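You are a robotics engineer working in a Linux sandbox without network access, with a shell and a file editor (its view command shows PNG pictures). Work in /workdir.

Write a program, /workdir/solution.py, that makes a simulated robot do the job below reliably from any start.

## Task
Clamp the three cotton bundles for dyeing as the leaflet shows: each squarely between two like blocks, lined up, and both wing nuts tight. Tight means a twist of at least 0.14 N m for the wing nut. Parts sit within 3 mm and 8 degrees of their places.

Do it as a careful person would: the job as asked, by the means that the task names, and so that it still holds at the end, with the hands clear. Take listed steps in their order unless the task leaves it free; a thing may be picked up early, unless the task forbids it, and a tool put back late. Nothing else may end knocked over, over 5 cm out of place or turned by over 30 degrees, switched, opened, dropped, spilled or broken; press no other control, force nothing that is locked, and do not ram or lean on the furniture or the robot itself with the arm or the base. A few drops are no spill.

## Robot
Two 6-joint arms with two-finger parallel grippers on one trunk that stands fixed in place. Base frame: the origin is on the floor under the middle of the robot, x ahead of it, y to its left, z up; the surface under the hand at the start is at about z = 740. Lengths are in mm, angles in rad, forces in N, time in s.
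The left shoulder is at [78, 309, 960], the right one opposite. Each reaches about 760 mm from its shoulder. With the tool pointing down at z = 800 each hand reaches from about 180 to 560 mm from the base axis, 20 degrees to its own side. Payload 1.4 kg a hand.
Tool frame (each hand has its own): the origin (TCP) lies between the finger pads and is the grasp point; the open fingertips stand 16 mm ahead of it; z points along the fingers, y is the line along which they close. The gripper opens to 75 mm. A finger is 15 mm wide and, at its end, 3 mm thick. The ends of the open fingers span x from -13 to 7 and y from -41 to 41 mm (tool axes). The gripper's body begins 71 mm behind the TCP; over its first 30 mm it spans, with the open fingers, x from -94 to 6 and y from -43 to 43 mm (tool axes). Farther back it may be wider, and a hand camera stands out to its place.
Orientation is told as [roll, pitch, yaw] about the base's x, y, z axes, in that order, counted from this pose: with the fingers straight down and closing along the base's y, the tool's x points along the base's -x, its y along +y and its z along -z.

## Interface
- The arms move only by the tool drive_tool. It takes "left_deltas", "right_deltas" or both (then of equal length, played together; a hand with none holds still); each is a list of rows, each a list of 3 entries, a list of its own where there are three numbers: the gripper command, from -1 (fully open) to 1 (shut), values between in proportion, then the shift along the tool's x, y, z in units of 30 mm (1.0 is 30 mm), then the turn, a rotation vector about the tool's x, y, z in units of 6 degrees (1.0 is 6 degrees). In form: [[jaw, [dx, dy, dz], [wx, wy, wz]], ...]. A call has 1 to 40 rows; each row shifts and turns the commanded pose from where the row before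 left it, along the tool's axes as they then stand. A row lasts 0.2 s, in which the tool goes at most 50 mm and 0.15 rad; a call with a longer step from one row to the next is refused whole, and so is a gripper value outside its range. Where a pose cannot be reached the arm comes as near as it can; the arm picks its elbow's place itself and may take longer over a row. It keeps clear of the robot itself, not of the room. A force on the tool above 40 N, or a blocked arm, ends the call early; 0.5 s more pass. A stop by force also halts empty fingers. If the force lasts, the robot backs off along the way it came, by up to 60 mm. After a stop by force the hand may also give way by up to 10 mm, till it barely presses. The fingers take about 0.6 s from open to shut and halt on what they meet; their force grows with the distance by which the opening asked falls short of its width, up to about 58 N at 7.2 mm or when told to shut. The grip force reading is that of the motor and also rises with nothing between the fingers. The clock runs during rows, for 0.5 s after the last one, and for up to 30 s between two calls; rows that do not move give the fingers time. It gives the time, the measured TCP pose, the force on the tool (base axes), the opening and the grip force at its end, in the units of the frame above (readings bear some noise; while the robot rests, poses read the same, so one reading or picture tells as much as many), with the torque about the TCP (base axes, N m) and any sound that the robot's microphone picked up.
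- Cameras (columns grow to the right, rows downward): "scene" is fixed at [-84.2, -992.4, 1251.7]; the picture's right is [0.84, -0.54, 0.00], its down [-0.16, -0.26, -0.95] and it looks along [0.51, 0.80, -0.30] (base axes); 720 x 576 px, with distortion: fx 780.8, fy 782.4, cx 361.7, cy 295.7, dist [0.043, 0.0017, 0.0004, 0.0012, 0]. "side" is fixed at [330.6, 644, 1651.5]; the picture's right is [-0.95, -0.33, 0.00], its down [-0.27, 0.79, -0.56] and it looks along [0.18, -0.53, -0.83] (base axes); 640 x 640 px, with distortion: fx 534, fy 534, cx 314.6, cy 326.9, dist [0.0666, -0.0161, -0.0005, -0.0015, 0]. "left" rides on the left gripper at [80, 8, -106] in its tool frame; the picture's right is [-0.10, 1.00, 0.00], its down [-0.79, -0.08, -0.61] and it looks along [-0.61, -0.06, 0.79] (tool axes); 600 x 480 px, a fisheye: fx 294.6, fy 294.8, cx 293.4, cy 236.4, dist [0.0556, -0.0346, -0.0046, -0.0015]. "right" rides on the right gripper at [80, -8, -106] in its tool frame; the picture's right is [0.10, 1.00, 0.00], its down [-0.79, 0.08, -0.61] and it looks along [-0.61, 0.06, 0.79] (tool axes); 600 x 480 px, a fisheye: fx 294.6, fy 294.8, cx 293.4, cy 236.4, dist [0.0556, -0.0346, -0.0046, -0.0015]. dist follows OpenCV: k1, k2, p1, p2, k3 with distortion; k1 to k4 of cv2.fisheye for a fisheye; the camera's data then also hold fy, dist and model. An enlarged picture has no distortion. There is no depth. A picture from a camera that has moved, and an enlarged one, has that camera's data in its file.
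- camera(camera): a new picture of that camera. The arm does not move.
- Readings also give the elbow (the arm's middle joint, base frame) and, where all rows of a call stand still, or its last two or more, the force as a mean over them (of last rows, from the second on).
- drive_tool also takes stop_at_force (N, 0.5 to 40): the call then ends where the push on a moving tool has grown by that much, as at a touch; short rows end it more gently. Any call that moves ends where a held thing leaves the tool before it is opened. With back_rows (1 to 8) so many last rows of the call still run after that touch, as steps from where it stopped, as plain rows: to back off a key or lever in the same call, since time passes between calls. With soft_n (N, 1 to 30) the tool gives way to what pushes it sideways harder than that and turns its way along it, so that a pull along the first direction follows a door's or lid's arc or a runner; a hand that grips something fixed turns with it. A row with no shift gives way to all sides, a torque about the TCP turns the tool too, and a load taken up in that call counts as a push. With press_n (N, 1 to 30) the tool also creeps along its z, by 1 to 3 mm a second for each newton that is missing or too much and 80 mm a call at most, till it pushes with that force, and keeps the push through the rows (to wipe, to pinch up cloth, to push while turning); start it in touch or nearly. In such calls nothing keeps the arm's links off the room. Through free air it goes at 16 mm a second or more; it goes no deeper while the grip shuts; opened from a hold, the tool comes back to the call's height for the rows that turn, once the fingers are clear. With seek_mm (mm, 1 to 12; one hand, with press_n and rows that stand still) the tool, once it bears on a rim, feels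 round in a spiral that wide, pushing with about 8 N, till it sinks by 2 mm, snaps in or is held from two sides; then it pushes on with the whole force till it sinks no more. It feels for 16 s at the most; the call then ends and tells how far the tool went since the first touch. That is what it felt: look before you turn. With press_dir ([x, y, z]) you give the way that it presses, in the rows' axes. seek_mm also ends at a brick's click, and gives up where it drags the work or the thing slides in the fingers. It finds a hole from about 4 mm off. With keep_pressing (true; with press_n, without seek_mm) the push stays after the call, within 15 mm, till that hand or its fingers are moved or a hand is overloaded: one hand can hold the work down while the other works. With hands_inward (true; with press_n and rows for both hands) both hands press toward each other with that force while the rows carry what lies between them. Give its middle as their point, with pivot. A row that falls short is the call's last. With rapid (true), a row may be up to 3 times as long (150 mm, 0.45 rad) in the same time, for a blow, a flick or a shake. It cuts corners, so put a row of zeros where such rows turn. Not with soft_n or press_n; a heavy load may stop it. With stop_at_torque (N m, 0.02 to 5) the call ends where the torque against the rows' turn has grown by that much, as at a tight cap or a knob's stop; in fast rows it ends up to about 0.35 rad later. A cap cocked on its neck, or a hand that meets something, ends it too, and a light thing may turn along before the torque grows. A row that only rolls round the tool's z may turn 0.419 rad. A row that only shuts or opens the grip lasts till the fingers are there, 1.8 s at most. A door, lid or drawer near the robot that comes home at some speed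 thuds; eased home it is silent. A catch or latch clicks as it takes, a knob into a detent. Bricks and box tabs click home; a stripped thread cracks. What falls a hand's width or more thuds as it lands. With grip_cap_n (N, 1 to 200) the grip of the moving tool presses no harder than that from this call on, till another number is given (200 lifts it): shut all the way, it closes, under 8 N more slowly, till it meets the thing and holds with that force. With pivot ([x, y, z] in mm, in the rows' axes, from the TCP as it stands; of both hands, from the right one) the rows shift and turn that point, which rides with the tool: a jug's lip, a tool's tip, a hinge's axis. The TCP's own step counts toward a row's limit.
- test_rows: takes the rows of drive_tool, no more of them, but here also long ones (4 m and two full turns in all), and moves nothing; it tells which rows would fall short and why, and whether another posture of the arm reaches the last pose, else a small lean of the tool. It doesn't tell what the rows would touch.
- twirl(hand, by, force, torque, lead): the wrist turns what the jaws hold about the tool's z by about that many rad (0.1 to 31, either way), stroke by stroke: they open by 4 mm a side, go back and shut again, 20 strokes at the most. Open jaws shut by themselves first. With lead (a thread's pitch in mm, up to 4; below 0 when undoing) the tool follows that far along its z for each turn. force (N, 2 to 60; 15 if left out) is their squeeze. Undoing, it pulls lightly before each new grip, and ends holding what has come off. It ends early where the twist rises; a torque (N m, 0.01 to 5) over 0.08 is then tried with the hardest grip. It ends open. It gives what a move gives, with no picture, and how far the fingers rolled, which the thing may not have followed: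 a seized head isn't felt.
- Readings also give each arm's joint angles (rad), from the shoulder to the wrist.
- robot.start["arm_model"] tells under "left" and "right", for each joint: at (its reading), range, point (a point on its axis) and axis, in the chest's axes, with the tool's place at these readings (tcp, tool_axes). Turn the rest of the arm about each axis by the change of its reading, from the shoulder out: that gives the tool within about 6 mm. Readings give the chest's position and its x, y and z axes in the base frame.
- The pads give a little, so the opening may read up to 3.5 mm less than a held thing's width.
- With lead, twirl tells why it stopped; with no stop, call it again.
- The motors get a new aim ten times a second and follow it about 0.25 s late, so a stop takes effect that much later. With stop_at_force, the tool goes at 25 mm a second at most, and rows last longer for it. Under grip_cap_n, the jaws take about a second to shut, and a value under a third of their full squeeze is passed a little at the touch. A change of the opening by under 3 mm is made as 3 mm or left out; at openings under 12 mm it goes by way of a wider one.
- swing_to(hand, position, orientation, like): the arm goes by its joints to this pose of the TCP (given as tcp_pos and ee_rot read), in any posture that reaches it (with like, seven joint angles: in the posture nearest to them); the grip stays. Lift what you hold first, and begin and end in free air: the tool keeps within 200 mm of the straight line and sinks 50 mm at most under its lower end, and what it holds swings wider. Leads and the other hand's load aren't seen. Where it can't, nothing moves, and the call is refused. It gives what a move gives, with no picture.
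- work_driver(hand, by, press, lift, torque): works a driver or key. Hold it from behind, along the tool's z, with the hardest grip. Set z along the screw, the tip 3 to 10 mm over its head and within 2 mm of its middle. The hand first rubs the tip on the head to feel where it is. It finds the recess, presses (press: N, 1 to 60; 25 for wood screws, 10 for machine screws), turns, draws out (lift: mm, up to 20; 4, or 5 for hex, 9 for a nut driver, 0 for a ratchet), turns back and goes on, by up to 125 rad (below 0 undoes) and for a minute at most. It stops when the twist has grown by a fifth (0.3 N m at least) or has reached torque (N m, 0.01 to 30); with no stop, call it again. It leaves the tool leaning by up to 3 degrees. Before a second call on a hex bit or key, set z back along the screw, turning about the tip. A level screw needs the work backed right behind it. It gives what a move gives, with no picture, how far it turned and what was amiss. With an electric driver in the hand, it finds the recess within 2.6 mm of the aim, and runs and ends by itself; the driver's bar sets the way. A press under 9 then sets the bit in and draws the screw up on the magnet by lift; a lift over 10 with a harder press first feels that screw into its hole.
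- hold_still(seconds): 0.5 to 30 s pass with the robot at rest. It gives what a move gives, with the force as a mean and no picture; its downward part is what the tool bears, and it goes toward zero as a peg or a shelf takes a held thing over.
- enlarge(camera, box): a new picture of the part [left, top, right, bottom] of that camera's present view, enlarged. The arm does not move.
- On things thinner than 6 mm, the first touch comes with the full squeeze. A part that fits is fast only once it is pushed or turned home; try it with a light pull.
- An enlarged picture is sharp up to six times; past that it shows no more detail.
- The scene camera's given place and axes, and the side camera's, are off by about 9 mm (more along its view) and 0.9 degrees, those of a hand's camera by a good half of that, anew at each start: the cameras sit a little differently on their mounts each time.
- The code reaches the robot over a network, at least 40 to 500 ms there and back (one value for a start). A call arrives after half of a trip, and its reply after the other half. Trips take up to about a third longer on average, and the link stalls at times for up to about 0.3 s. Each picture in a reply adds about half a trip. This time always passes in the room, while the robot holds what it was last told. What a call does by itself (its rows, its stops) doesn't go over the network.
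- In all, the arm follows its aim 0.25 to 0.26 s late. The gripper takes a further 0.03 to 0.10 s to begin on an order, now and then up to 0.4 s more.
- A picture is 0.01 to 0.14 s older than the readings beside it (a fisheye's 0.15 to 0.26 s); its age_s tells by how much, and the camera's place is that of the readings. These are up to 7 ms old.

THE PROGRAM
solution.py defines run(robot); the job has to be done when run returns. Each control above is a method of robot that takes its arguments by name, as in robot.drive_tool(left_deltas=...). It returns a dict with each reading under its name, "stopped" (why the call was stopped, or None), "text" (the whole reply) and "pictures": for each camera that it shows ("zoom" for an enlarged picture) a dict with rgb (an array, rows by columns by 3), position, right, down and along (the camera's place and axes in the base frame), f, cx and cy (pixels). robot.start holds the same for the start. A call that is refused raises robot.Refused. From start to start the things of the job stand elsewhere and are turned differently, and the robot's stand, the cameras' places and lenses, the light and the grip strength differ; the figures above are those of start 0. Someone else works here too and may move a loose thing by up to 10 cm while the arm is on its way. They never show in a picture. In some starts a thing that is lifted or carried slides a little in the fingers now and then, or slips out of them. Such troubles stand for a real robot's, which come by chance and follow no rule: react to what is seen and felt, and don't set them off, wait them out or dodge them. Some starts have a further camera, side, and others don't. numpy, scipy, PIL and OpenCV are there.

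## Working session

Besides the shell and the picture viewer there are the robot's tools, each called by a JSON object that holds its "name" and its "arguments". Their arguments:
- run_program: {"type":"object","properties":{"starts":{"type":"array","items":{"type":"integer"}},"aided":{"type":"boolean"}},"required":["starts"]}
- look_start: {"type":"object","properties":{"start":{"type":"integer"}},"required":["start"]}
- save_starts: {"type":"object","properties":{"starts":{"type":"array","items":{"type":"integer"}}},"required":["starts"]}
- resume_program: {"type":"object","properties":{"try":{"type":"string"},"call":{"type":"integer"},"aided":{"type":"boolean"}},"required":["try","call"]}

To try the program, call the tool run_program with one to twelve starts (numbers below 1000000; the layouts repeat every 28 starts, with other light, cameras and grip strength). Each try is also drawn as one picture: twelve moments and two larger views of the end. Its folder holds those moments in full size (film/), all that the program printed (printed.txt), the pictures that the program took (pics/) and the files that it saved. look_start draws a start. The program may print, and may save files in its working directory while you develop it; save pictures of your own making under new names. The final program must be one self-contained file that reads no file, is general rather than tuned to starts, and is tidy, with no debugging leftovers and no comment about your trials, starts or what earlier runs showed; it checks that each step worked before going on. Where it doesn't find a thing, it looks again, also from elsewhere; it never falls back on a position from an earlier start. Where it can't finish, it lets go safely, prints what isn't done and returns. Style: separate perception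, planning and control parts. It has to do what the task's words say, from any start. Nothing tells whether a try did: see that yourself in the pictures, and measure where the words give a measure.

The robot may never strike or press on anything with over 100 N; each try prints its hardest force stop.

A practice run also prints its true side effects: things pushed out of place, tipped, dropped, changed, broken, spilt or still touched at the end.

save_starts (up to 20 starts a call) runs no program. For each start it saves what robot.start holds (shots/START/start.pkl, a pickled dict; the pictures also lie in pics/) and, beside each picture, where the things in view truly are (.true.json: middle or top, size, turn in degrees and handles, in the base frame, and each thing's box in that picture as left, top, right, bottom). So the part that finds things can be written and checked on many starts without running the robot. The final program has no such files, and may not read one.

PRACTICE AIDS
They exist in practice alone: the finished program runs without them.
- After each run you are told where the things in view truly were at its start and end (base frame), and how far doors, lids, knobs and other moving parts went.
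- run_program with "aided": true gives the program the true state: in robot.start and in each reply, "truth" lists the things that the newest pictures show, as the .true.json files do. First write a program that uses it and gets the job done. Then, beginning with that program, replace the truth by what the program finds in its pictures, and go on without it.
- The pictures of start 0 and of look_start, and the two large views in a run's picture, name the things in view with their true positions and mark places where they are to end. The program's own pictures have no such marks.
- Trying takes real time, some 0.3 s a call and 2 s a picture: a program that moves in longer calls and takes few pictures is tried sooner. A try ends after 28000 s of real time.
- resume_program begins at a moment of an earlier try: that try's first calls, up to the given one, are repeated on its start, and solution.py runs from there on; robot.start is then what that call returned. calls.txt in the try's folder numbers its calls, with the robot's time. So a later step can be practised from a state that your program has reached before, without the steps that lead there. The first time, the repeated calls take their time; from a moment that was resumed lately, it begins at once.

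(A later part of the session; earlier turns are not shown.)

```bash
cd /workdir/dev; cat p2_vision.py
```

```text
# ======================================================================================
# Perception: fitting shapes to pictures
# ======================================================================================

def ramp(value, low, high):
    return np.clip((value - low) / (high - low), 0, 1)


def colour_share(rgb, name):
    """How much each pixel looks like the named kind of part, or like the table (0 to 1)."""
    r, g, b = np.moveaxis(rgb, -1, 0)
    top = rgb.max(-1) + 8
    if name == 'table':
        return ramp((np.minimum(g, b) - r) / top, 0.08, 0.20) * ramp((b - g) / top, 0.36, 0.24)
    if name == 'round':
        return ramp((r - g) / top, 0.15, 0.45) * ramp((g - b) / (np.abs(r - b) + 8), 0.22, 0.12)
    if name == 'square':
        return ramp((np.minimum(r, g) - b) / top, 0.28, 0.42) * ramp((r - g) / top, 0.32, 0.22)
    if name == 'triangle':
        return ramp((b - np.maximum(r, g)) / top, 0.16, 0.34)
    if name == 'bundle':
        return ramp((top - 8 - rgb.min(-1)) / top, 0.22, 0.10) * ramp(top, 70, 110)
    if name == 'bar':
        return ramp((r - g) / top, 0.03, 0.18) * ramp((g - b) / (np.abs(r - b) + 4), 0.03, 0.13)
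    if name == 'finger':
        return ramp(top, 75, 45)
    if name == 'base':
        return ramp((r - g) / top, -0.14, -0.04) * ramp(top, 50, 80)
    return 1 - colour_share(rgb, 'table')


def sample(image, uv):
    uv = np.ascontiguousarray(uv, np.float32)
    return cv2.remap(image, uv[..., 0], uv[..., 1], cv2.INTER_LINEAR, borderMode=cv2.BORDER_REPLICATE)


class View:
    """A picture with its lens.  Whatever stands in `screens` hides the things behind it."""

    def __init__(self, picture):
        self.rgb = np.asarray(picture['rgb'], np.float32)
        self.focal = np.array([picture['f'], picture.get('fy', picture['f'])])
        self.centre = np.array([picture['cx'], picture['cy']])
        self.fisheye = picture['dist'] if picture.get('model') == 'fisheye' else None
        self.size = np.array(self.rgb.shape[1::-1])
        axes = np.column_stack([picture['right'], picture['down'], picture['along']])
        self.pose = pose(Rotation.from_matrix(axes).as_matrix(), picture['position'])
        self.screens = []                # (shape, pose in the camera's frame, margin)
        self.depth_error = 0.0           # of a distance told from a thing's size, as a share of it
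        self._shares = {}

    def _fisheye_radius(self, angle):
        return angle * np.polyval([*self.fisheye[::-1], 1.0], angle * angle)

    def pixels(self, points):
        """Pixels of points given in the camera's frame."""
        if self.fisheye is None:
            return points[..., :2] / np.maximum(points[..., 2:], 1e-3) * self.focal + self.centre
        radius = np.hypot(points[..., 0], points[..., 1]) + 1e-9
        angle = np.minimum(np.arctan2(radius, points[..., 2]), 1.25)
        return points[..., :2] * (self._fisheye_radius(angle) / radius)[..., None] * self.focal + self.centre

    def rays(self, uv):
        flat = (np.asarray(uv, float) - self.centre) / self.focal
        if self.fisheye is None:
            return unit(np.concatenate([flat, np.ones_like(flat[..., :1])], -1))
        angles = np.linspace(0, 1.25, 200)
        angle = np.interp(np.linalg.norm(flat, axis=-1), self._fisheye_radius(angles), angles)
        return np.concatenate([unit(flat) * np.sin(angle)[..., None], np.cos(angle)[..., None]], -1)

    def on_level(self, uv, z):
        """Where in the room the pixels' lines of sight come down to the height z."""
        rays = self.rays(uv) @ self.pose[:3, :3].T
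        return self.pose[:3, 3] + rays * ((z - self.pose[2, 3]) / np.minimum(rays[..., 2:], -1e-3))

    def scale(self, point):
        """Pixels to a millimetre at a point in the camera's frame."""
        return self.focal[0] / length(point)

    def shows(self, points, border=4):
        """Which of the points in the camera's frame lie in the picture and are not hidden."""
        uv = self.pixels(points)
        seen = ((uv >= border) & (uv < self.size - border)).all(1) & (unit(points)[:, 2] > 0.5)
        for shape, place, margin in self.screens:
            back = inverse(place)
            seen &= ~shape.hides(back[:3, 3], apply(back, points), margin)
        return seen

    def share(self, name):
        if name not in self._shares:
            self._shares[name] = colour_share(cv2.GaussianBlur(self.rgb, (0, 0), 0.8), name)
        return self._shares[name]


@dataclass
class Edges:
    """The edge points of a shape that a view shows; normals point outward on the outline."""
    points: np.ndarray
    uv: np.ndarray
    normals: np.ndarray
    outline: np.ndarray
    half_widths: np.ndarray              # in pixels, where a point is the middle of a rod
    shown: float                         # their share of all the edges that face the camera


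def project_edges(view, shape, place):
    rows = shape.edges(inverse(place)[:3, 3])
    seen = view.shows(apply(place, rows[:, :3]))
    points, tangents, outward, radii = np.split(rows[seen], (3, 6, 9), axis=1)
    in_camera = apply(place, points)
    uv = view.pixels(in_camera)
    along = unit(view.pixels(apply(place, points + 0.1 * tangents)) - uv)
    normals = along[:, ::-1] * (1, -1)
    side = ((view.pixels(apply(place, points + 0.1 * outward)) - uv) * normals).sum(1)
    normals[side < 0] *= -1
    sideways = unit(np.cross(in_camera, tangents @ place[:3, :3].T))
    half_widths = np.abs(((view.pixels(in_camera + radii * sideways) - uv) * normals).sum(1))
    return Edges(points, uv, normals, outward.any(1), half_widths, float(seen.mean()))


def colour_slope(view, uv, normals, offsets):
    """The colour along each normal at evenly spaced offsets, and its rate of change."""
    line = uv[:, None] + normals[:, None] * offsets[:, None]
    along = (normals[:, ::-1] * (1, -1))[:, None]
    profile = sum(sample(view.rgb, line + k * along) for k in (-1.2, 0, 1.2)) / 3
    step = offsets[1] - offsets[0]
    return profile, gaussian_filter1d(profile, 0.8 / step, axis=1, order=1) / step


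def edge_strength(view, uv, normals, offsets):
    profile, slope = colour_slope(view, uv, normals, offsets)
    return np.linalg.norm(slope, axis=2) * np.sqrt(150 / (profile.max(2) + 25))


def rod_strength(view, uv, normals, half_widths, offsets):
    """How well a grey strip of the given width on a coloured ground fits at each offset."""
    def colour_at(across):
        line = uv[:, None] + normals[:, None] * (offsets + across[:, None])[..., None]
        along = (normals[:, ::-1] * (1, -1))[:, None]
        rgb = sum(sample(view.rgb, line + k * along) for k in (-1.5, 0, 1.5)) / 3
        return (rgb - rgb.mean(2, keepdims=True)) / (rgb.mean(2, keepdims=True) + 60)

    gap = 0.8 + 0.15 * half_widths
    steps = []
    for side in (-1, 1):
        inner, outer = (np.linalg.norm(colour_at(side * (0.93 * half_widths + k * gap)), axis=2) for k in (-1, 1))
        steps.append(np.maximum(outer - inner, 0))
    return gaussian_filter1d(150 * np.sqrt(steps[0] * steps[1]), 1.5, axis=1)


def find_edges(view, shape, edges, reach):
    """The offset along its normal to the picture's edge for each edge point, and its weight."""
    offsets = np.arange(-reach - 2, reach + 2.01, 0.5)
    strength = edge_strength(view, edges.uv, edges.normals, offsets)
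    rods = edges.half_widths > 0
    if rods.any():
        strength[rods] = rod_strength(view, edges.uv[rods], edges.normals[rods], edges.half_widths[rods], offsets)
    peaks = (strength >= np.roll(strength, 1, 1)) & (strength > np.roll(strength, -1, 1))
    peaks &= np.abs(offsets) <= reach
    merit = np.minimum(strength, 12 + 0.25 * strength) * peaks
    if edges.outline.any():
        line = edges.uv[:, None] + edges.normals[:, None] * offsets[:, None]
        inner, outer = (sample(view.share(shape.name), line + k * edges.normals[:, None]) for k in (-2.5, 2.5))
        merit *= np.where(edges.outline[:, None], 0.3 + np.clip(inner - outer, -0.25, 0.7), 1)
    best = np.argmax(merit * np.exp(-(offsets / reach) ** 2), axis=1).clip(1, len(offsets) - 2)
    rows = np.arange(len(best))
    a, b, c = (strength[rows, best + k] for k in (-1, 0, 1))
    fine = np.clip(0.5 * (a - c) / np.minimum(a - 2 * b + c, -1e-6), -1, 1)
    return offsets[best] + 0.5 * fine, ramp(merit[rows, best], 1.5, 8)


@dataclass
class Fit:
    """A shape's pose in a camera's frame, and what the picture says of a small twist from there."""
    place: np.ndarray
    support: float                       # the share of its edge points that lie on an edge
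    shown: float
    information: np.ndarray
    pull: np.ndarray                     # the information times the twist that the picture asks for

    def blur(self, covariance):
        """Allow for a further error of the fit."""
        damping = np.linalg.inv(np.eye(6) + self.information @ covariance)
        self.information, self.pull = damping @ self.information, damping @ self.pull


def edge_jacobian(view, edges, place):
    """The edge points' pixels, and how they move with a twist and with a swelling of the outline."""
    uv = view.pixels(apply(place, edges.points))
    slopes = np.stack([((view.pixels(apply(place, edges.points + 0.05 * axis)) - uv) * edges.normals).sum(1)
                       for axis in np.eye(3)], 1) / 0.05
    return uv, np.c_[slopes, np.cross(edges.points, slopes), edges.outline]


def shared_error(view, edges, place, grain):
    """The covariance of the error that blur and glare give to a fit, however many points it has."""
    middle = edges.points.mean(0)
    sight = middle - inverse(place)[:3, 3]
    angle = 2.5 * grain / np.ptp(edges.uv, axis=0).max()
    covariance = np.diag([(0.7 * grain / view.scale(sight)) ** 2] * 3 + [angle ** 2] * 3)
    covariance[:3, :3] += np.outer(sight, sight) * (angle ** 2 + view.depth_error ** 2)
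    return adjoint(shift(*middle)) @ covariance @ adjoint(shift(*middle)).T


def refine(view, shape, place, anchor, doubt, reach):
    """Fit the shape's edges to the picture's; `doubt` is the covariance about `anchor`, in its axes."""
    prior = np.linalg.inv(doubt)
    for reach in [*np.geomspace(reach, 2.5, 2 + int(2.5 * math.log(reach / 2.5))), 2.0]:
        edges = project_edges(view, shape, place)
        if len(edges.uv) < 12:
            return Fit(place, 0.0, edges.shown, np.zeros((6, 6)), np.zeros(6))
        grain = 0.3 + 0.08 * view.scale(apply(place, edges.points).mean(0))
        offsets, weights = find_edges(view, shape, edges, reach)
        targets = edges.uv + offsets[:, None] * edges.normals
        swelling = 0.0
        for scale in (0.6 * reach, 0.35 * reach, 0.3 * reach):
            uv, jacobian = edge_jacobian(view, edges, place)
            misses = ((targets - uv) * edges.normals).sum(1)
            trust = weights / (1 + ((misses - swelling * edges.outline) / max(scale, grain)) ** 2)
            weighted = jacobian * trust[:, None] / (4 * grain ** 2)
            full, pull = weighted.T @ jacobian, weighted.T @ misses
            stiffness = full[6, 6] + 1 / grain ** 2
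            information = full[:6, :6] - np.outer(full[6, :6], full[6, :6]) / stiffness
            reduced = pull[:6] - full[6, :6] * pull[6] / stiffness
            step = np.linalg.solve(information + prior, reduced + prior @ twist_between(place, anchor))
            swelling = (pull[6] - full[6, :6] @ step) / stiffness
            place = place @ twist_pose(step)
    close = np.exp(-((misses - swelling * edges.outline) / (0.5 + 2 * grain)) ** 2)
    fit = Fit(place, float(np.mean(weights * close)), edges.shown, information, reduced - information @ step)
    fit.blur(shared_error(view, edges, place, grain))
    return fit


def slide_to_match(view, shape, place, reach):
    """Slide the shape across the picture by up to `reach` pixels; gives the best score and pose."""
    edges = project_edges(view, shape, place)
    if len(edges.uv) < 12:
        return -1.0, place
    some = np.flatnonzero(edges.half_widths == 0)[::max(1, len(edges.uv) // 110)]
    uv, normals, outline = edges.uv[some], edges.normals[some], edges.outline[some]
    step = max(1.0, reach / 20)
    grid = np.arange(-reach, reach + 0.01, step)
    slides = np.stack(np.meshgrid(grid, grid), -1).reshape(-1, 2)
    at = uv[:, None] + slides
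    gap = (1.0 + step) * normals[:, None]
    across = np.linalg.norm(sample(view.rgb, at + gap) - sample(view.rgb, at - gap), axis=2)
    gap = gap[..., ::-1] * (1, -1)
    along = np.linalg.norm(sample(view.rgb, at + gap) - sample(view.rgb, at - gap), axis=2)
    score = ramp(across - along, 4, 40).mean(0)
    if outline.any():
        at, gap = at[outline], (2.0 + step) * normals[outline, None]
        share = view.share(shape.name)
        score += (sample(share, at - gap) - sample(share, at + gap)).mean(0)
    score *= 1 - 0.1 * (slides ** 2).sum(1) / reach ** 2
    best = int(np.argmax(score))
    middle = uv.mean(0)
    before, after = view.rays([middle, middle + slides[best]])
    distance = length(apply(place, edges.points).mean(0))
    return float(score[best]), shift(*(after - before) * distance) @ place


def match(view, shape, expected, doubt):
    """The best fit of the shape about its expected pose in the camera's frame."""
    scale = view.scale(expected[:3, 3])
    slide = np.clip(3.5 * scale * math.sqrt(np.linalg.eigvalsh(doubt[:3, :3])[-1]), 5, 130)
    yaw_range = min(2.5 * math.sqrt(doubt[5, 5]), shape.symmetry / 2)
    count = int(yaw_range / max(5 / (scale * shape.radius), 0.05 if shape.radius > 60 else 0.2) + 0.5)
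    slid = [slide_to_match(view, shape, expected @ turn(z=yaw), slide)
            for yaw in np.linspace(-yaw_range, yaw_range, 2 * count + 3)[1:-1]]
    turning = math.sqrt(np.trace(doubt[3:5, 3:5]) + min(doubt[5, 5], 0.05 ** 2))
    reach = np.clip(scale * shape.radius * 2 * turning + slide / 15, 4, 20)
    starts = [place for _, place in sorted(slid, key=lambda s: -s[0])[:3]]
    fits = [refine(view, shape, start, expected, 4 * doubt, reach) for start in starts]
    if max(fit.support for fit in fits) < 0.85:
        # With a long reach, two edges that lie side by side may both be drawn to the stronger one.
        fits += [refine(view, shape, start, expected, 4 * doubt, 3.0) for start in (starts[0], expected)]
    return max(fits, key=lambda fit: fit.support)


def colour_match(view, shape, place):
    """How far the shape's upper face, or else all that lies inside its outline, has the shape's colour."""
    points = shape.solids[0].points
    middle, matches = points.mean(0), []
    for inside in (points[points[:, 2] > points[:, 2].max() - 0.1] * (0.8, 0.8, 1), middle + 0.8 * (points - middle)):
        inside = apply(place, inside)
        inside = inside[view.shows(inside)]
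        if shape.coloured and len(inside):
            matches.append(float(sample(view.share(shape.name), view.pixels(inside)[None]).mean()))
    return max(matches, default=1.0)


def patches(view, shape):
    """Poses in the room for the patches that have the shape's colour and size and lie on the table."""
    mask = (view.share(shape.name) > 0.5).astype(np.uint8)
    if shape is NUT:
        mask = cv2.morphologyEx(mask, cv2.MORPH_CLOSE, np.ones((3, 3)))
    else:
        mask = cv2.morphologyEx(mask, cv2.MORPH_OPEN, np.ones((7, 7) if shape is BASE else (3, 3)))
    long, short = np.sort(np.ptp(shape.corners[:, :2], axis=0))[::-1]
    least = 0.4 if shape is NUT else 0.75
    count, labels, stats, _ = cv2.connectedComponentsWithStats(mask)
    for label in np.flatnonzero(stats[1:, cv2.CC_STAT_AREA] >= 25) + 1:
        patch = (labels == label).astype(np.uint8)
        around = cv2.dilate(patch, np.ones((11, 11))) > cv2.dilate(patch, np.ones((5, 5)))
        ground = view.on_level(np.argwhere(patch)[:, ::-1], TABLE_Z + 12)
        middle, sides, angle = cv2.minAreaRect(ground[:, :2].astype(np.float32))
        if (view.share('table')[around].mean() > 0.45
                and least * long < max(sides) < 1.2 * long + 35 and least * short < min(sides) < 1.2 * short + 35):
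            yield level_pose(*middle, TABLE_Z, angle * DEG + (math.pi / 2 if sides[1] > sides[0] else 0))
```

```bash
cd /workdir/dev; cat p3_arm.py p4_scene.py
```

```text
# ======================================================================================
# Perception: one estimate of the arms' errors and the parts' places
# ======================================================================================

UNKNOWNS = 132


class Estimate:
    """A Kalman filter over everything that the pictures tell about."""

    def __init__(self):
        self.covariance = np.zeros((UNKNOWNS, UNKNOWNS))
        self.unknowns = []

    def doubt(self, uncertain):
        return uncertain.slope @ self.covariance @ uncertain.slope.T + np.diag(np.square([0.1] * 3 + [0.001] * 3))

    def weigh(self, uncertain, fit):
        """The correction of all unknowns that a fit of this pose asks for, its gain, and its surprise."""
        doubt = self.doubt(uncertain)
        axes = np.kron(np.eye(2), uncertain.value[:3, :3].T @ fit.place[:3, :3])
        information = axes @ fit.information @ axes.T
        damping = np.linalg.inv(np.eye(6) + information @ doubt)
        force = damping @ (information @ twist_between(uncertain.value, fit.place) + axes @ fit.pull)
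        spread = self.covariance @ uncertain.slope.T
        return spread @ force, spread @ damping @ information @ spread.T, math.sqrt(abs(force @ doubt @ force))

    def absorb(self, uncertain, fit):
        correction, gain, _ = self.weigh(uncertain, fit)
        self.covariance -= (gain + gain.T) / 2
        for unknown in self.unknowns:
            unknown.correct(correction[unknown.rows])


class Uncertain:
    """A pose, and how a small twist of it depends on the estimate's unknowns."""

    def __init__(self, value, rows=slice(0, 0), slope=0.0):
        self.value = value
        self.slope = np.zeros((6, UNKNOWNS))
        self.slope[:, rows] = slope

    def __matmul__(self, other):
        return Uncertain(self.value @ other.value, slice(None), adjoint(inverse(other.value)) @ self.slope + other.slope)

    def inverse(self):
        return Uncertain(inverse(self.value), slice(None), -adjoint(self.value) @ self.slope)


class Unknown:
    """A pose or a list of numbers in the estimate; a spread is a list of standard deviations."""

    def __init__(self, estimate, value, spread):
        first = estimate.unknowns[-1].rows.stop if estimate.unknowns else 0
        self.rows = slice(first, first + len(spread))
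        self.covariance = estimate.covariance
        self.value = value
        self.loosen(spread)
        estimate.unknowns.append(self)

    def loosen(self, spread, kept=1.0):
        self.covariance[self.rows] *= kept
        self.covariance[:, self.rows] *= kept
        self.covariance[self.rows, self.rows] += np.diag(np.square(spread))

    def reset(self, value, spread):
        self.value = value
        self.loosen(spread, kept=0.0)

    def correct(self, step):
        self.value = self.value + step if self.value.ndim == 1 else self.value @ twist_pose(step)

    def uncertain(self):
        return Uncertain(self.value, self.rows, np.eye(6))


def spread(sideways, up, tilt, yaw):
    """Standard deviations of a twist, from millimetres and degrees."""
    return np.array([sideways, sideways, up, tilt * DEG, tilt * DEG, yaw * DEG])


SHOULDER_OUT, UPPER_ARM, FOREARM, WRIST_LINK = 20.0, 264.0, 252.2, 74.0
WRIST_IN_TOOL = np.array([-44.0, 0.0, -166.3])
JOINT_RANGES = np.array([(-1.6, 1.6), (-1.2, 1.9), (0.36, 2.65), (-1.1, 1.70), (-1.35, 1.35), (-1.98, 1.98)])
HAND_OUTPOSTS = [(80, 0, -106), (0, 25, -85), (0, -25, -85), (-70, 25, -85), (-70, -25, -85)]
PLATFORM_CORNER = (196, 450, 862)
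ARM_ERRORS = np.r_[np.array([0.6, 1.0, 1.0, 4.0, 4.0, 6.0, 1.0, 1.0, 1.0, 0.25, 0.7, 0.25]) * DEG, 20, 20, 20]
DRIFT = spread(1.4, 1.0, 0.3, 0.25)


class Arm:
    """An arm's readings, and how its true pose differs from them.

    The joints are: azimuth, upper arm from upright, bend of elbow, bend of wrist, lean, roll.
    The errors are an offset for each, six terms of sag and a shift of the whole arm; what they
    leave out is the drift, which holds only near the pose at which it was seen.
    """

    def __init__(self, name, estimate, reply):
        self.name = name
        self.side = 1 if name == 'left' else -1
        self.root = np.array([60.0, 300.0 * self.side, 960.0])
        self.errors = Unknown(estimate, np.zeros(len(ARM_ERRORS)), ARM_ERRORS)
        self.drift = Unknown(estimate, np.eye(4), DRIFT)
        self.mount = Unknown(estimate, np.eye(4), spread(4, 6, 0.5, 0.5))
        self.calibrated = False
        self.read = None
        self.note(reply)
        self.fisheye = View(reply['pictures'][name])
        self.lens = inverse(self.read) @ self.fisheye.pose
        usual = tool_pose(self.point(0.0, 420, 820), 0.0, 0.15)
        position_is_about_right = Fit(usual, 1.0, 1.0, np.diag([1 / 5 ** 2] * 3 + [0] * 3), np.zeros(6))
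        estimate.absorb(self.uncertain(usual), position_is_about_right)

    def note(self, reply):
        turned = Rotation.from_euler('xyz', reply[self.name + '_ee_rot']).as_matrix()
        read = pose(turned @ FINGERS_DOWN, reply[self.name + '_tcp_pos'])
        self.opening = reply[self.name + '_grip_width']
        if self.read is not None:
            step = twist_between(self.read, read)
            kept = math.exp(-(length(step[:3]) + 150 * length(step[3:])) / 150)
            self.drift.value = blend(np.eye(4), self.drift.value, kept)
            self.drift.loosen(DRIFT * math.sqrt(1 - kept ** 2), kept)
        self.read = read

    def point(self, azimuth, radius, z):
        return np.r_[(self.root + radius * heading(azimuth))[:2], z]

    def polar(self, point):
        x, y = point[:2] - self.root[:2]
        return math.atan2(y, x), math.hypot(x, y)

    def joints(self, tool):
        """The joint angles for a pose; beyond the arm's length, those of the stretched arm."""
        x, y, z = apply(tool, WRIST_IN_TOOL) - self.root
        azimuth = math.atan2(y, x)
        local = rotation((0, 0, -azimuth)) @ tool[:3, :3]
        lean = math.asin(max(-1.0, min(1.0, local[1, 2])))
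        slope = math.atan2(local[0, 2], local[2, 2]) % (2 * math.pi)
        roll = math.atan2(-local[1, 0], local[1, 1])
        out = math.hypot(x, y) - SHOULDER_OUT - WRIST_LINK * math.sin(slope)
        up = z - WRIST_LINK * math.cos(slope)
        cosine = (out * out + up * up - UPPER_ARM ** 2 - FOREARM ** 2) / (2 * UPPER_ARM * FOREARM)
        elbow = math.acos(max(-1.0, min(1.0, cosine)))
        upper = math.atan2(out, up) - math.atan2(FOREARM * math.sin(elbow), UPPER_ARM + FOREARM * math.cos(elbow))
        return np.array([azimuth, upper, elbow, slope - upper - elbow, lean, roll])

    def forward(self, joints):
        azimuth, upper, elbow, wrist, lean, roll = joints
        slopes = np.cumsum([upper, elbow, wrist])
        links = np.array([UPPER_ARM, FOREARM, WRIST_LINK])
        centre = self.point(azimuth, SHOULDER_OUT + links @ np.sin(slopes), self.root[2] + links @ np.cos(slopes))
        turned = Rotation.from_euler('ZYX', (azimuth, slopes[2], -lean)).as_matrix() @ rotation((0, 0, -roll))
        return pose(turned, centre - turned @ WRIST_IN_TOOL)

    def skeleton(self, tool):
        """Points along the middle of the arm, from the shoulder to the palm and out to the camera."""
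        azimuth, upper, elbow = self.joints(tool)[:3]
        knots = [self.point(azimuth, SHOULDER_OUT, self.root[2])]
        for link, slope in ((UPPER_ARM, upper), (FOREARM, upper + elbow)):
            knots.append(knots[-1] + link * (math.sin(slope) * heading(azimuth) + (0, 0, math.cos(slope))))
        knots += list(apply(tool, [WRIST_IN_TOOL, (-44, 0, -80), (60, 0, -106)]))
        return np.vstack([np.linspace(a, b, 5) for a, b in zip(knots, knots[1:])])

    def true_pose(self, read, errors=None):
        errors = self.errors.value if errors is None else errors
        joints = self.joints(read)
        upper, forearm, hand = np.cumsum(joints[1:4])
        sag = errors[6:12] * np.sin([upper, forearm, hand, joints[5] + math.pi / 2, joints[4], joints[5]])
        bent = joints + errors[:6] + (0, sag[0], sag[1], sag[2] + sag[3], sag[4] + sag[5], 0)
        return shift(*errors[12:]) @ self.forward(bent) @ inverse(self.forward(joints)) @ read

    def reading_for(self, tool, rounds=3):
        """What the arm must read for the tool to truly stand at this pose."""
        read = tool
        for _ in range(rounds):
            read = read @ inverse(self.true_pose(read) @ self.drift.value) @ tool
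        return read

    def slack(self, tool):
        """How far the joints stay inside their ranges at this pose; below zero it is out of reach."""
        joints = self.joints(self.reading_for(tool, rounds=1))
        return float(np.minimum(joints - JOINT_RANGES[:, 0], JOINT_RANGES[:, 1] - joints).min())

    def meets_body(self, tool):
        """Whether the camera or the hand would come too near the robot's platform or the arm's own foot."""
        outposts = apply(self.reading_for(tool, rounds=1), HAND_OUTPOSTS)
        return bool((np.abs(outposts) < PLATFORM_CORNER).all(1).any()) or self.polar(outposts[0])[1] < 105

    @property
    def pose(self):
        return self.true_pose(self.read) @ self.drift.value

    def uncertain(self, read=None):
        read = self.read if read is None else read
        tool = self.true_pose(read)
        slope = [twist_between(tool, self.true_pose(read, self.errors.value + 1e-4 * step)) / 1e-4
                 for step in np.eye(len(ARM_ERRORS))]
        return Uncertain(tool, self.errors.rows, np.transpose(slope)) @ self.drift.uncertain()

    def camera_in_tool(self):
        return Uncertain(self.lens) @ self.mount.uncertain()


ON_TABLE = spread(1000, 0.3, 0.3, 60)
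NUDGED = spread(2.5, 0.3, 0.3, 4)
IN_FINGERS = spread(2.5, 2.0, 3, 3)
BAR_IN_FINGERS = np.array([2.5, 0.2, 2.0, 0.3 * DEG, 3 * DEG, 0.15 * DEG])


class Part:
    """A thing of the job.  Its holder is None for the table, else the base or an arm.

    A part that is settled in its place on the base serves as a mark of where the base is.
    """

    def __init__(self, shape, estimate):
        self.shape = shape
        self.local = Unknown(estimate, np.eye(4), ON_TABLE)
        self.holder = None
        self.found = self.settled = False

    def put(self, holder, place, doubt):
        """From now on the part moves with this holder; `place` is its pose in the room."""
        self.holder, self.settled = holder, False
        self.local.reset(place if holder is None else inverse(holder.pose) @ place,
                         np.r_[doubt[:5], min(doubt[5], self.shape.symmetry / 4)])

    def play(self):
        """How the part may shift on its holder."""
        if self.holder is None:
            return NUDGED
        return BAR_IN_FINGERS if self.shape is BAR else IN_FINGERS

    @property
    def pose(self):
        return self.local.value if self.holder is None else self.holder.pose @ self.local.value

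    @property
    def position(self):
        return self.pose[:3, 3]

    def uncertain(self):
        return self.local.uncertain() if self.holder is None else self.holder.uncertain() @ self.local.uncertain()


# ======================================================================================
# Perception: looking with the hands' cameras
# ======================================================================================

GOOD_SUPPORT = 0.5
FISHEYE_SIZE = np.array([600, 480])


def flat_on_table(place):
    return level_pose(*place[:2, 3], TABLE_Z, yaw_of(place))


class Scene:
    """All that is known of the arms, the table and the parts, and the ways to learn more."""

    def __init__(self, robot):
        self.robot = robot
        self.estimate = Estimate()
        self.arms = [Arm(name, self.estimate, robot.start) for name in ('left', 'right')]
        kinds = BLOCKS * 2 + [BUNDLE] * 3 + [BAR, BASE] + [NUT] * 2
        self.parts = [Part(shape, self.estimate) for shape in kinds]
        self.base, self.bar = (self.parts[kinds.index(shape)] for shape in (BASE, BAR))
        self.table_outline = np.zeros((0, 2), np.float32)
        self.table_depth = 0.0

    def standing(self, *but):
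        """The parts whose places are known and that no hand holds."""
        holders = (None, self.base) if self.base.found else (None,)
        return [part for part in self.parts if part.found and part.holder in holders and part not in but]

    def room_on_table(self, point):
        """How far a point lies inside the table's edge, and short of the leaflet that stands behind the parts."""
        inside = cv2.pointPolygonTest(self.table_outline, (float(point[0]), float(point[1])), True)
        return min(inside, self.table_depth - point[0])

    # ---------------------------------------------------------------- pictures

    def _view(self, arm, reply):
        view = View(next(iter(reply['pictures'].values())))
        view.arm = arm
        return view

    def wide_view(self, arm):
        return self._view(arm, self.robot.camera(camera=arm.name))

    def close_view(self, arm, points, border):
        """An enlarged picture that holds the points in the room, with so many pixels about them."""
        uv = arm.fisheye.pixels(apply(inverse(arm.pose @ arm.camera_in_tool().value), points))
        half = np.clip(np.ptp(uv, axis=0).max() / 2 + border, 50, 160)
        middle = np.clip((uv.min(0) + uv.max(0)) / 2, half, FISHEYE_SIZE - half)
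        box = [int(side) for side in (*(middle - half), *(middle + half))]
        return self._view(arm, self.robot.enlarge(camera=arm.name, box=box))

    def _stage(self, view, part=None):
        """Give the view its present best pose, and as screens all that may hide the part."""
        tool = inverse(view.arm.camera_in_tool().value)
        view.pose = view.arm.pose @ inverse(tool)
        view.screens = [(finger_shape(round(view.arm.opening)), tool, 1.5), (PALM, tool, 2.0)]
        view.screens += [(gripper_shape(round(arm.opening)), inverse(view.pose) @ arm.pose, 3.0)
                         for arm in self.arms if arm is not view.arm]
        for other in self.parts:
            if part is not None and other.found and other is not part:
                margin = 1.5 if other.position[2] > part.position[2] + 3 else -0.5
                if part is self.base and other.settled and other.local.value[2, 3] < BOARD_TOP:
                    margin = 4.0
                view.screens.append((other.shape, inverse(view.pose) @ other.pose, margin))

    def _in_camera(self, view, part):
        if part.holder is view.arm:
            return view.arm.camera_in_tool().inverse() @ part.local.uncertain()
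        return (view.arm.uncertain() @ view.arm.camera_in_tool()).inverse() @ part.uncertain()

    # ---------------------------------------------------------------- measuring

    def calibrate_camera(self, arm):
        """Learn from the open fingers where the camera sits on the hand."""
        view = self._view(arm, self.robot.enlarge(camera=arm.name, box=[170, 120, 430, 380]))
        expected = arm.camera_in_tool().inverse()
        view.screens = [(PALM, expected.value, 8.0)]
        fit = max((match(view, finger_shape(WIDEST_OPENING), shift(z=depth) @ expected.value, self.estimate.doubt(expected))
                   for depth in (0, -5, 5, -10, 10, -15, 15)), key=lambda fit: fit.support)
        arm.calibrated = fit.support > 0.7
        if arm.calibrated:
            self.estimate.absorb(expected, fit)

    def shown(self, view, part):
        """The share of the part's edges that the view should show."""
        self._stage(view, part)
        return project_edges(view, part.shape, inverse(view.pose) @ part.pose).shown

    def _fit(self, view, part, known=np.zeros((6, 6))):
        self._stage(view, part)
        expected = self._in_camera(view, part)
        doubt = np.linalg.inv(np.linalg.inv(self.estimate.doubt(expected)) + known)
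        fit = match(view, part.shape, expected.value, doubt)
        if (fit.shown < 0.12 and part.shape.radius < 60) or colour_match(view, part.shape, fit.place) < 0.35:
            fit.support = 0.0
        return fit

    def measure(self, view, part):
        """Look for the part about where it is thought to be, and learn from it if it is there."""
        fit = self._fit(view, part)
        if fit.support < GOOD_SUPPORT:
            return False
        if self.estimate.weigh(self._in_camera(view, part), fit)[2] > 4.5:
            moved = self.base if part.settled else part
            moved.local.loosen(2 * moved.play())
            fit = max(self._fit(view, part), fit, key=lambda fit: fit.support)
        self.estimate.absorb(self._in_camera(view, part), fit)
        return True

    def _adopt(self, view, part, place):
        """Give the part the place of a patch, if its shape fits there."""
        before, fits, guesses = part.pose, [], [place]
        laden = any(other.holder is part for other in self.parts)
        if part is self.base:
            guesses.append(place @ turn(z=math.pi))
        if laden:
            guesses = [max(guesses, key=lambda guess: guess[:3, 0] @ before[:3, 0])]
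        for guess in guesses:
            part.put(None, guess, ON_TABLE)
            sight = unit(apply(inverse(guess), view.pose[:3, 3]))
            known = np.diag([0, 0, 0, 0, 0, (3 * DEG) ** -2 if part.shape.radius > 60 else 0.0])
            known[:3, :3] = (np.eye(3) - np.outer(sight, sight)) / 4 ** 2
            fits.append(self._fit(view, part, known))
        fit = max(fits, key=lambda fit: fit.support)
        if fit.support < GOOD_SUPPORT + 0.1 or fit.shown < (0.4 if laden else 0.7):
            part.put(None, before, ON_TABLE)
            return False
        part.put(None, flat_on_table(view.pose @ fit.place), ON_TABLE)
        self.estimate.absorb(self._in_camera(view, part), fit)
        part.found = True
        self.table_depth = max(self.table_depth, apply(part.pose, part.shape.corners)[:, 0].max() + 25)
        return True

    def _taken(self, view, place):
        """Whether a known part stands at this place or hides it."""
        point = place[:3, 3] + (0, 0, 10)
        for other in self.standing() + [part for part in self.parts if isinstance(part.holder, Arm)]:
            back = inverse(other.pose)
            if other.shape.hides(apply(back, view.pose[:3, 3]), apply(back, [point]), 7.0)[0]:
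                return True
        return False

    def discover(self, view):
        """Search a wide view for the parts whose places are not known."""
        for shape in BLOCKS + [BUNDLE, BAR, BASE, NUT]:
            missing = [part for part in self.parts if part.shape is shape and not part.found]
            self._stage(view)
            for place in list(patches(view, shape))[:6] if missing else []:
                self._stage(view)
                clear = view.shows(apply(inverse(view.pose), [place[:3, 3]]))[0]
                if not missing or not clear or self._taken(view, place) or length(place[:3, 3] - view.pose[:3, 3]) > 560:
                    continue
                part = min(missing, key=lambda part: length(part.position - place[:3, 3]))
                source = self.close_view(view.arm, [place[:3, 3] + (0, 0, 10)], 50) if shape is NUT else view
                if self._adopt(source, part, place):
                    missing.remove(part)

    def _note_table(self, view):
        self._stage(view)
        mask = cv2.erode((view.share('table') > 0.7).astype(np.uint8), np.ones((7, 7)))
        _, labels, stats, _ = cv2.connectedComponentsWithStats(mask)
        large = np.isin(labels, np.flatnonzero(stats[1:, cv2.CC_STAT_AREA] > 3000) + 1)
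        ground = view.on_level(np.argwhere(large)[::7, ::-1], TABLE_Z)
        ground = ground[np.linalg.norm(ground - view.pose[:3, 3], axis=1) < 410, :2].astype(np.float32)
        if len(ground):
            self.table_outline = cv2.convexHull(np.vstack([self.table_outline, ground]))[:, 0]

    def measure_closely(self, arm, part):
        """Measure the part, and the settled ones under it, in one enlarged picture."""
        under = [other for other in self.standing(part) if other.settled and length((other.position - part.position)[:2]) < 20]
        view = self.close_view(arm, np.vstack([apply(each.pose, each.shape.corners) for each in [part] + under]), 14)
        for other in under:
            if self.shown(view, other) > 0.2:
                self.measure(view, other)
        return self.measure(view, part)

    def measure_ends(self, arm, bar):
        """Measure the base and the bar over it, in an enlarged picture of each end; tells whether the bar was seen."""
        box = np.array([(x, y, z) for x in (-30, 30) for y, z in ((-36, 0), (36, 0), (0, 130))])
        eye, seen = apply(arm.pose, arm.lens[:3, 3]), False
        for x in sorted(STUDS, key=lambda x: length(apply(self.base.pose, (x, 0, 0)) - eye)):
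            view = self.close_view(arm, apply(self.base.pose, box + (x, 0, 0)), 6)
            view.depth_error = 0.02
            self.measure(view, self.base)
            seen |= self.measure(view, bar)
        return seen

    def measure_clamp(self, arm):
        """Measure the base and the bar on it in a wide view."""
        view = self.wide_view(arm)
        return any([self.measure(view, part) for part in (self.bar, self.base)])

    def measure_stud(self, arm, nut):
        """Measure a nut, and the bar and the stud under it, in one enlarged picture."""
        x = math.copysign(STUDS[1], apply(inverse(self.base.pose), nut.position)[0])
        about = apply(self.base.pose, [(x + a, b, BAR_TOP) for a in (-22, 22) for b in (-22, 22)])
        view = self.close_view(arm, np.vstack([about, apply(nut.pose, NUT.corners)]), 4)
        bar_seen, _, nut_seen = (self.measure(view, part) for part in (self.bar, self.base, nut))
        return bar_seen and nut_seen

    def scan(self, arm):
        """Take a wide view: follow up the standing parts, note which are gone, find missing ones.

        Gives the parts that were seen.
        """
        view = self.wide_view(arm)
        seen = []
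        for part in sorted(self.standing(), key=lambda part: length(part.position - arm.pose[:3, 3]) - part.shape.radius):
            shown = self.shown(view, part)
            distance = length(part.position - view.pose[:3, 3])
            if part.holder is not None and not part.settled or shown < (0.12 if part is self.base else 0.3) \
                    or distance > (260 if part.shape is NUT else 480):
                continue
            if self.measure(view, part):
                seen.append(part)
            elif shown > 0.75 and distance < 380 and part.shape is not NUT and not part.settled:
                part.found = False
        unknown = [part for part in self.parts if not part.found]
        self.discover(view)
        seen += [part for part in unknown if part.found]
        if len(seen) > 1:
            self._note_table(view)
        return seen
```

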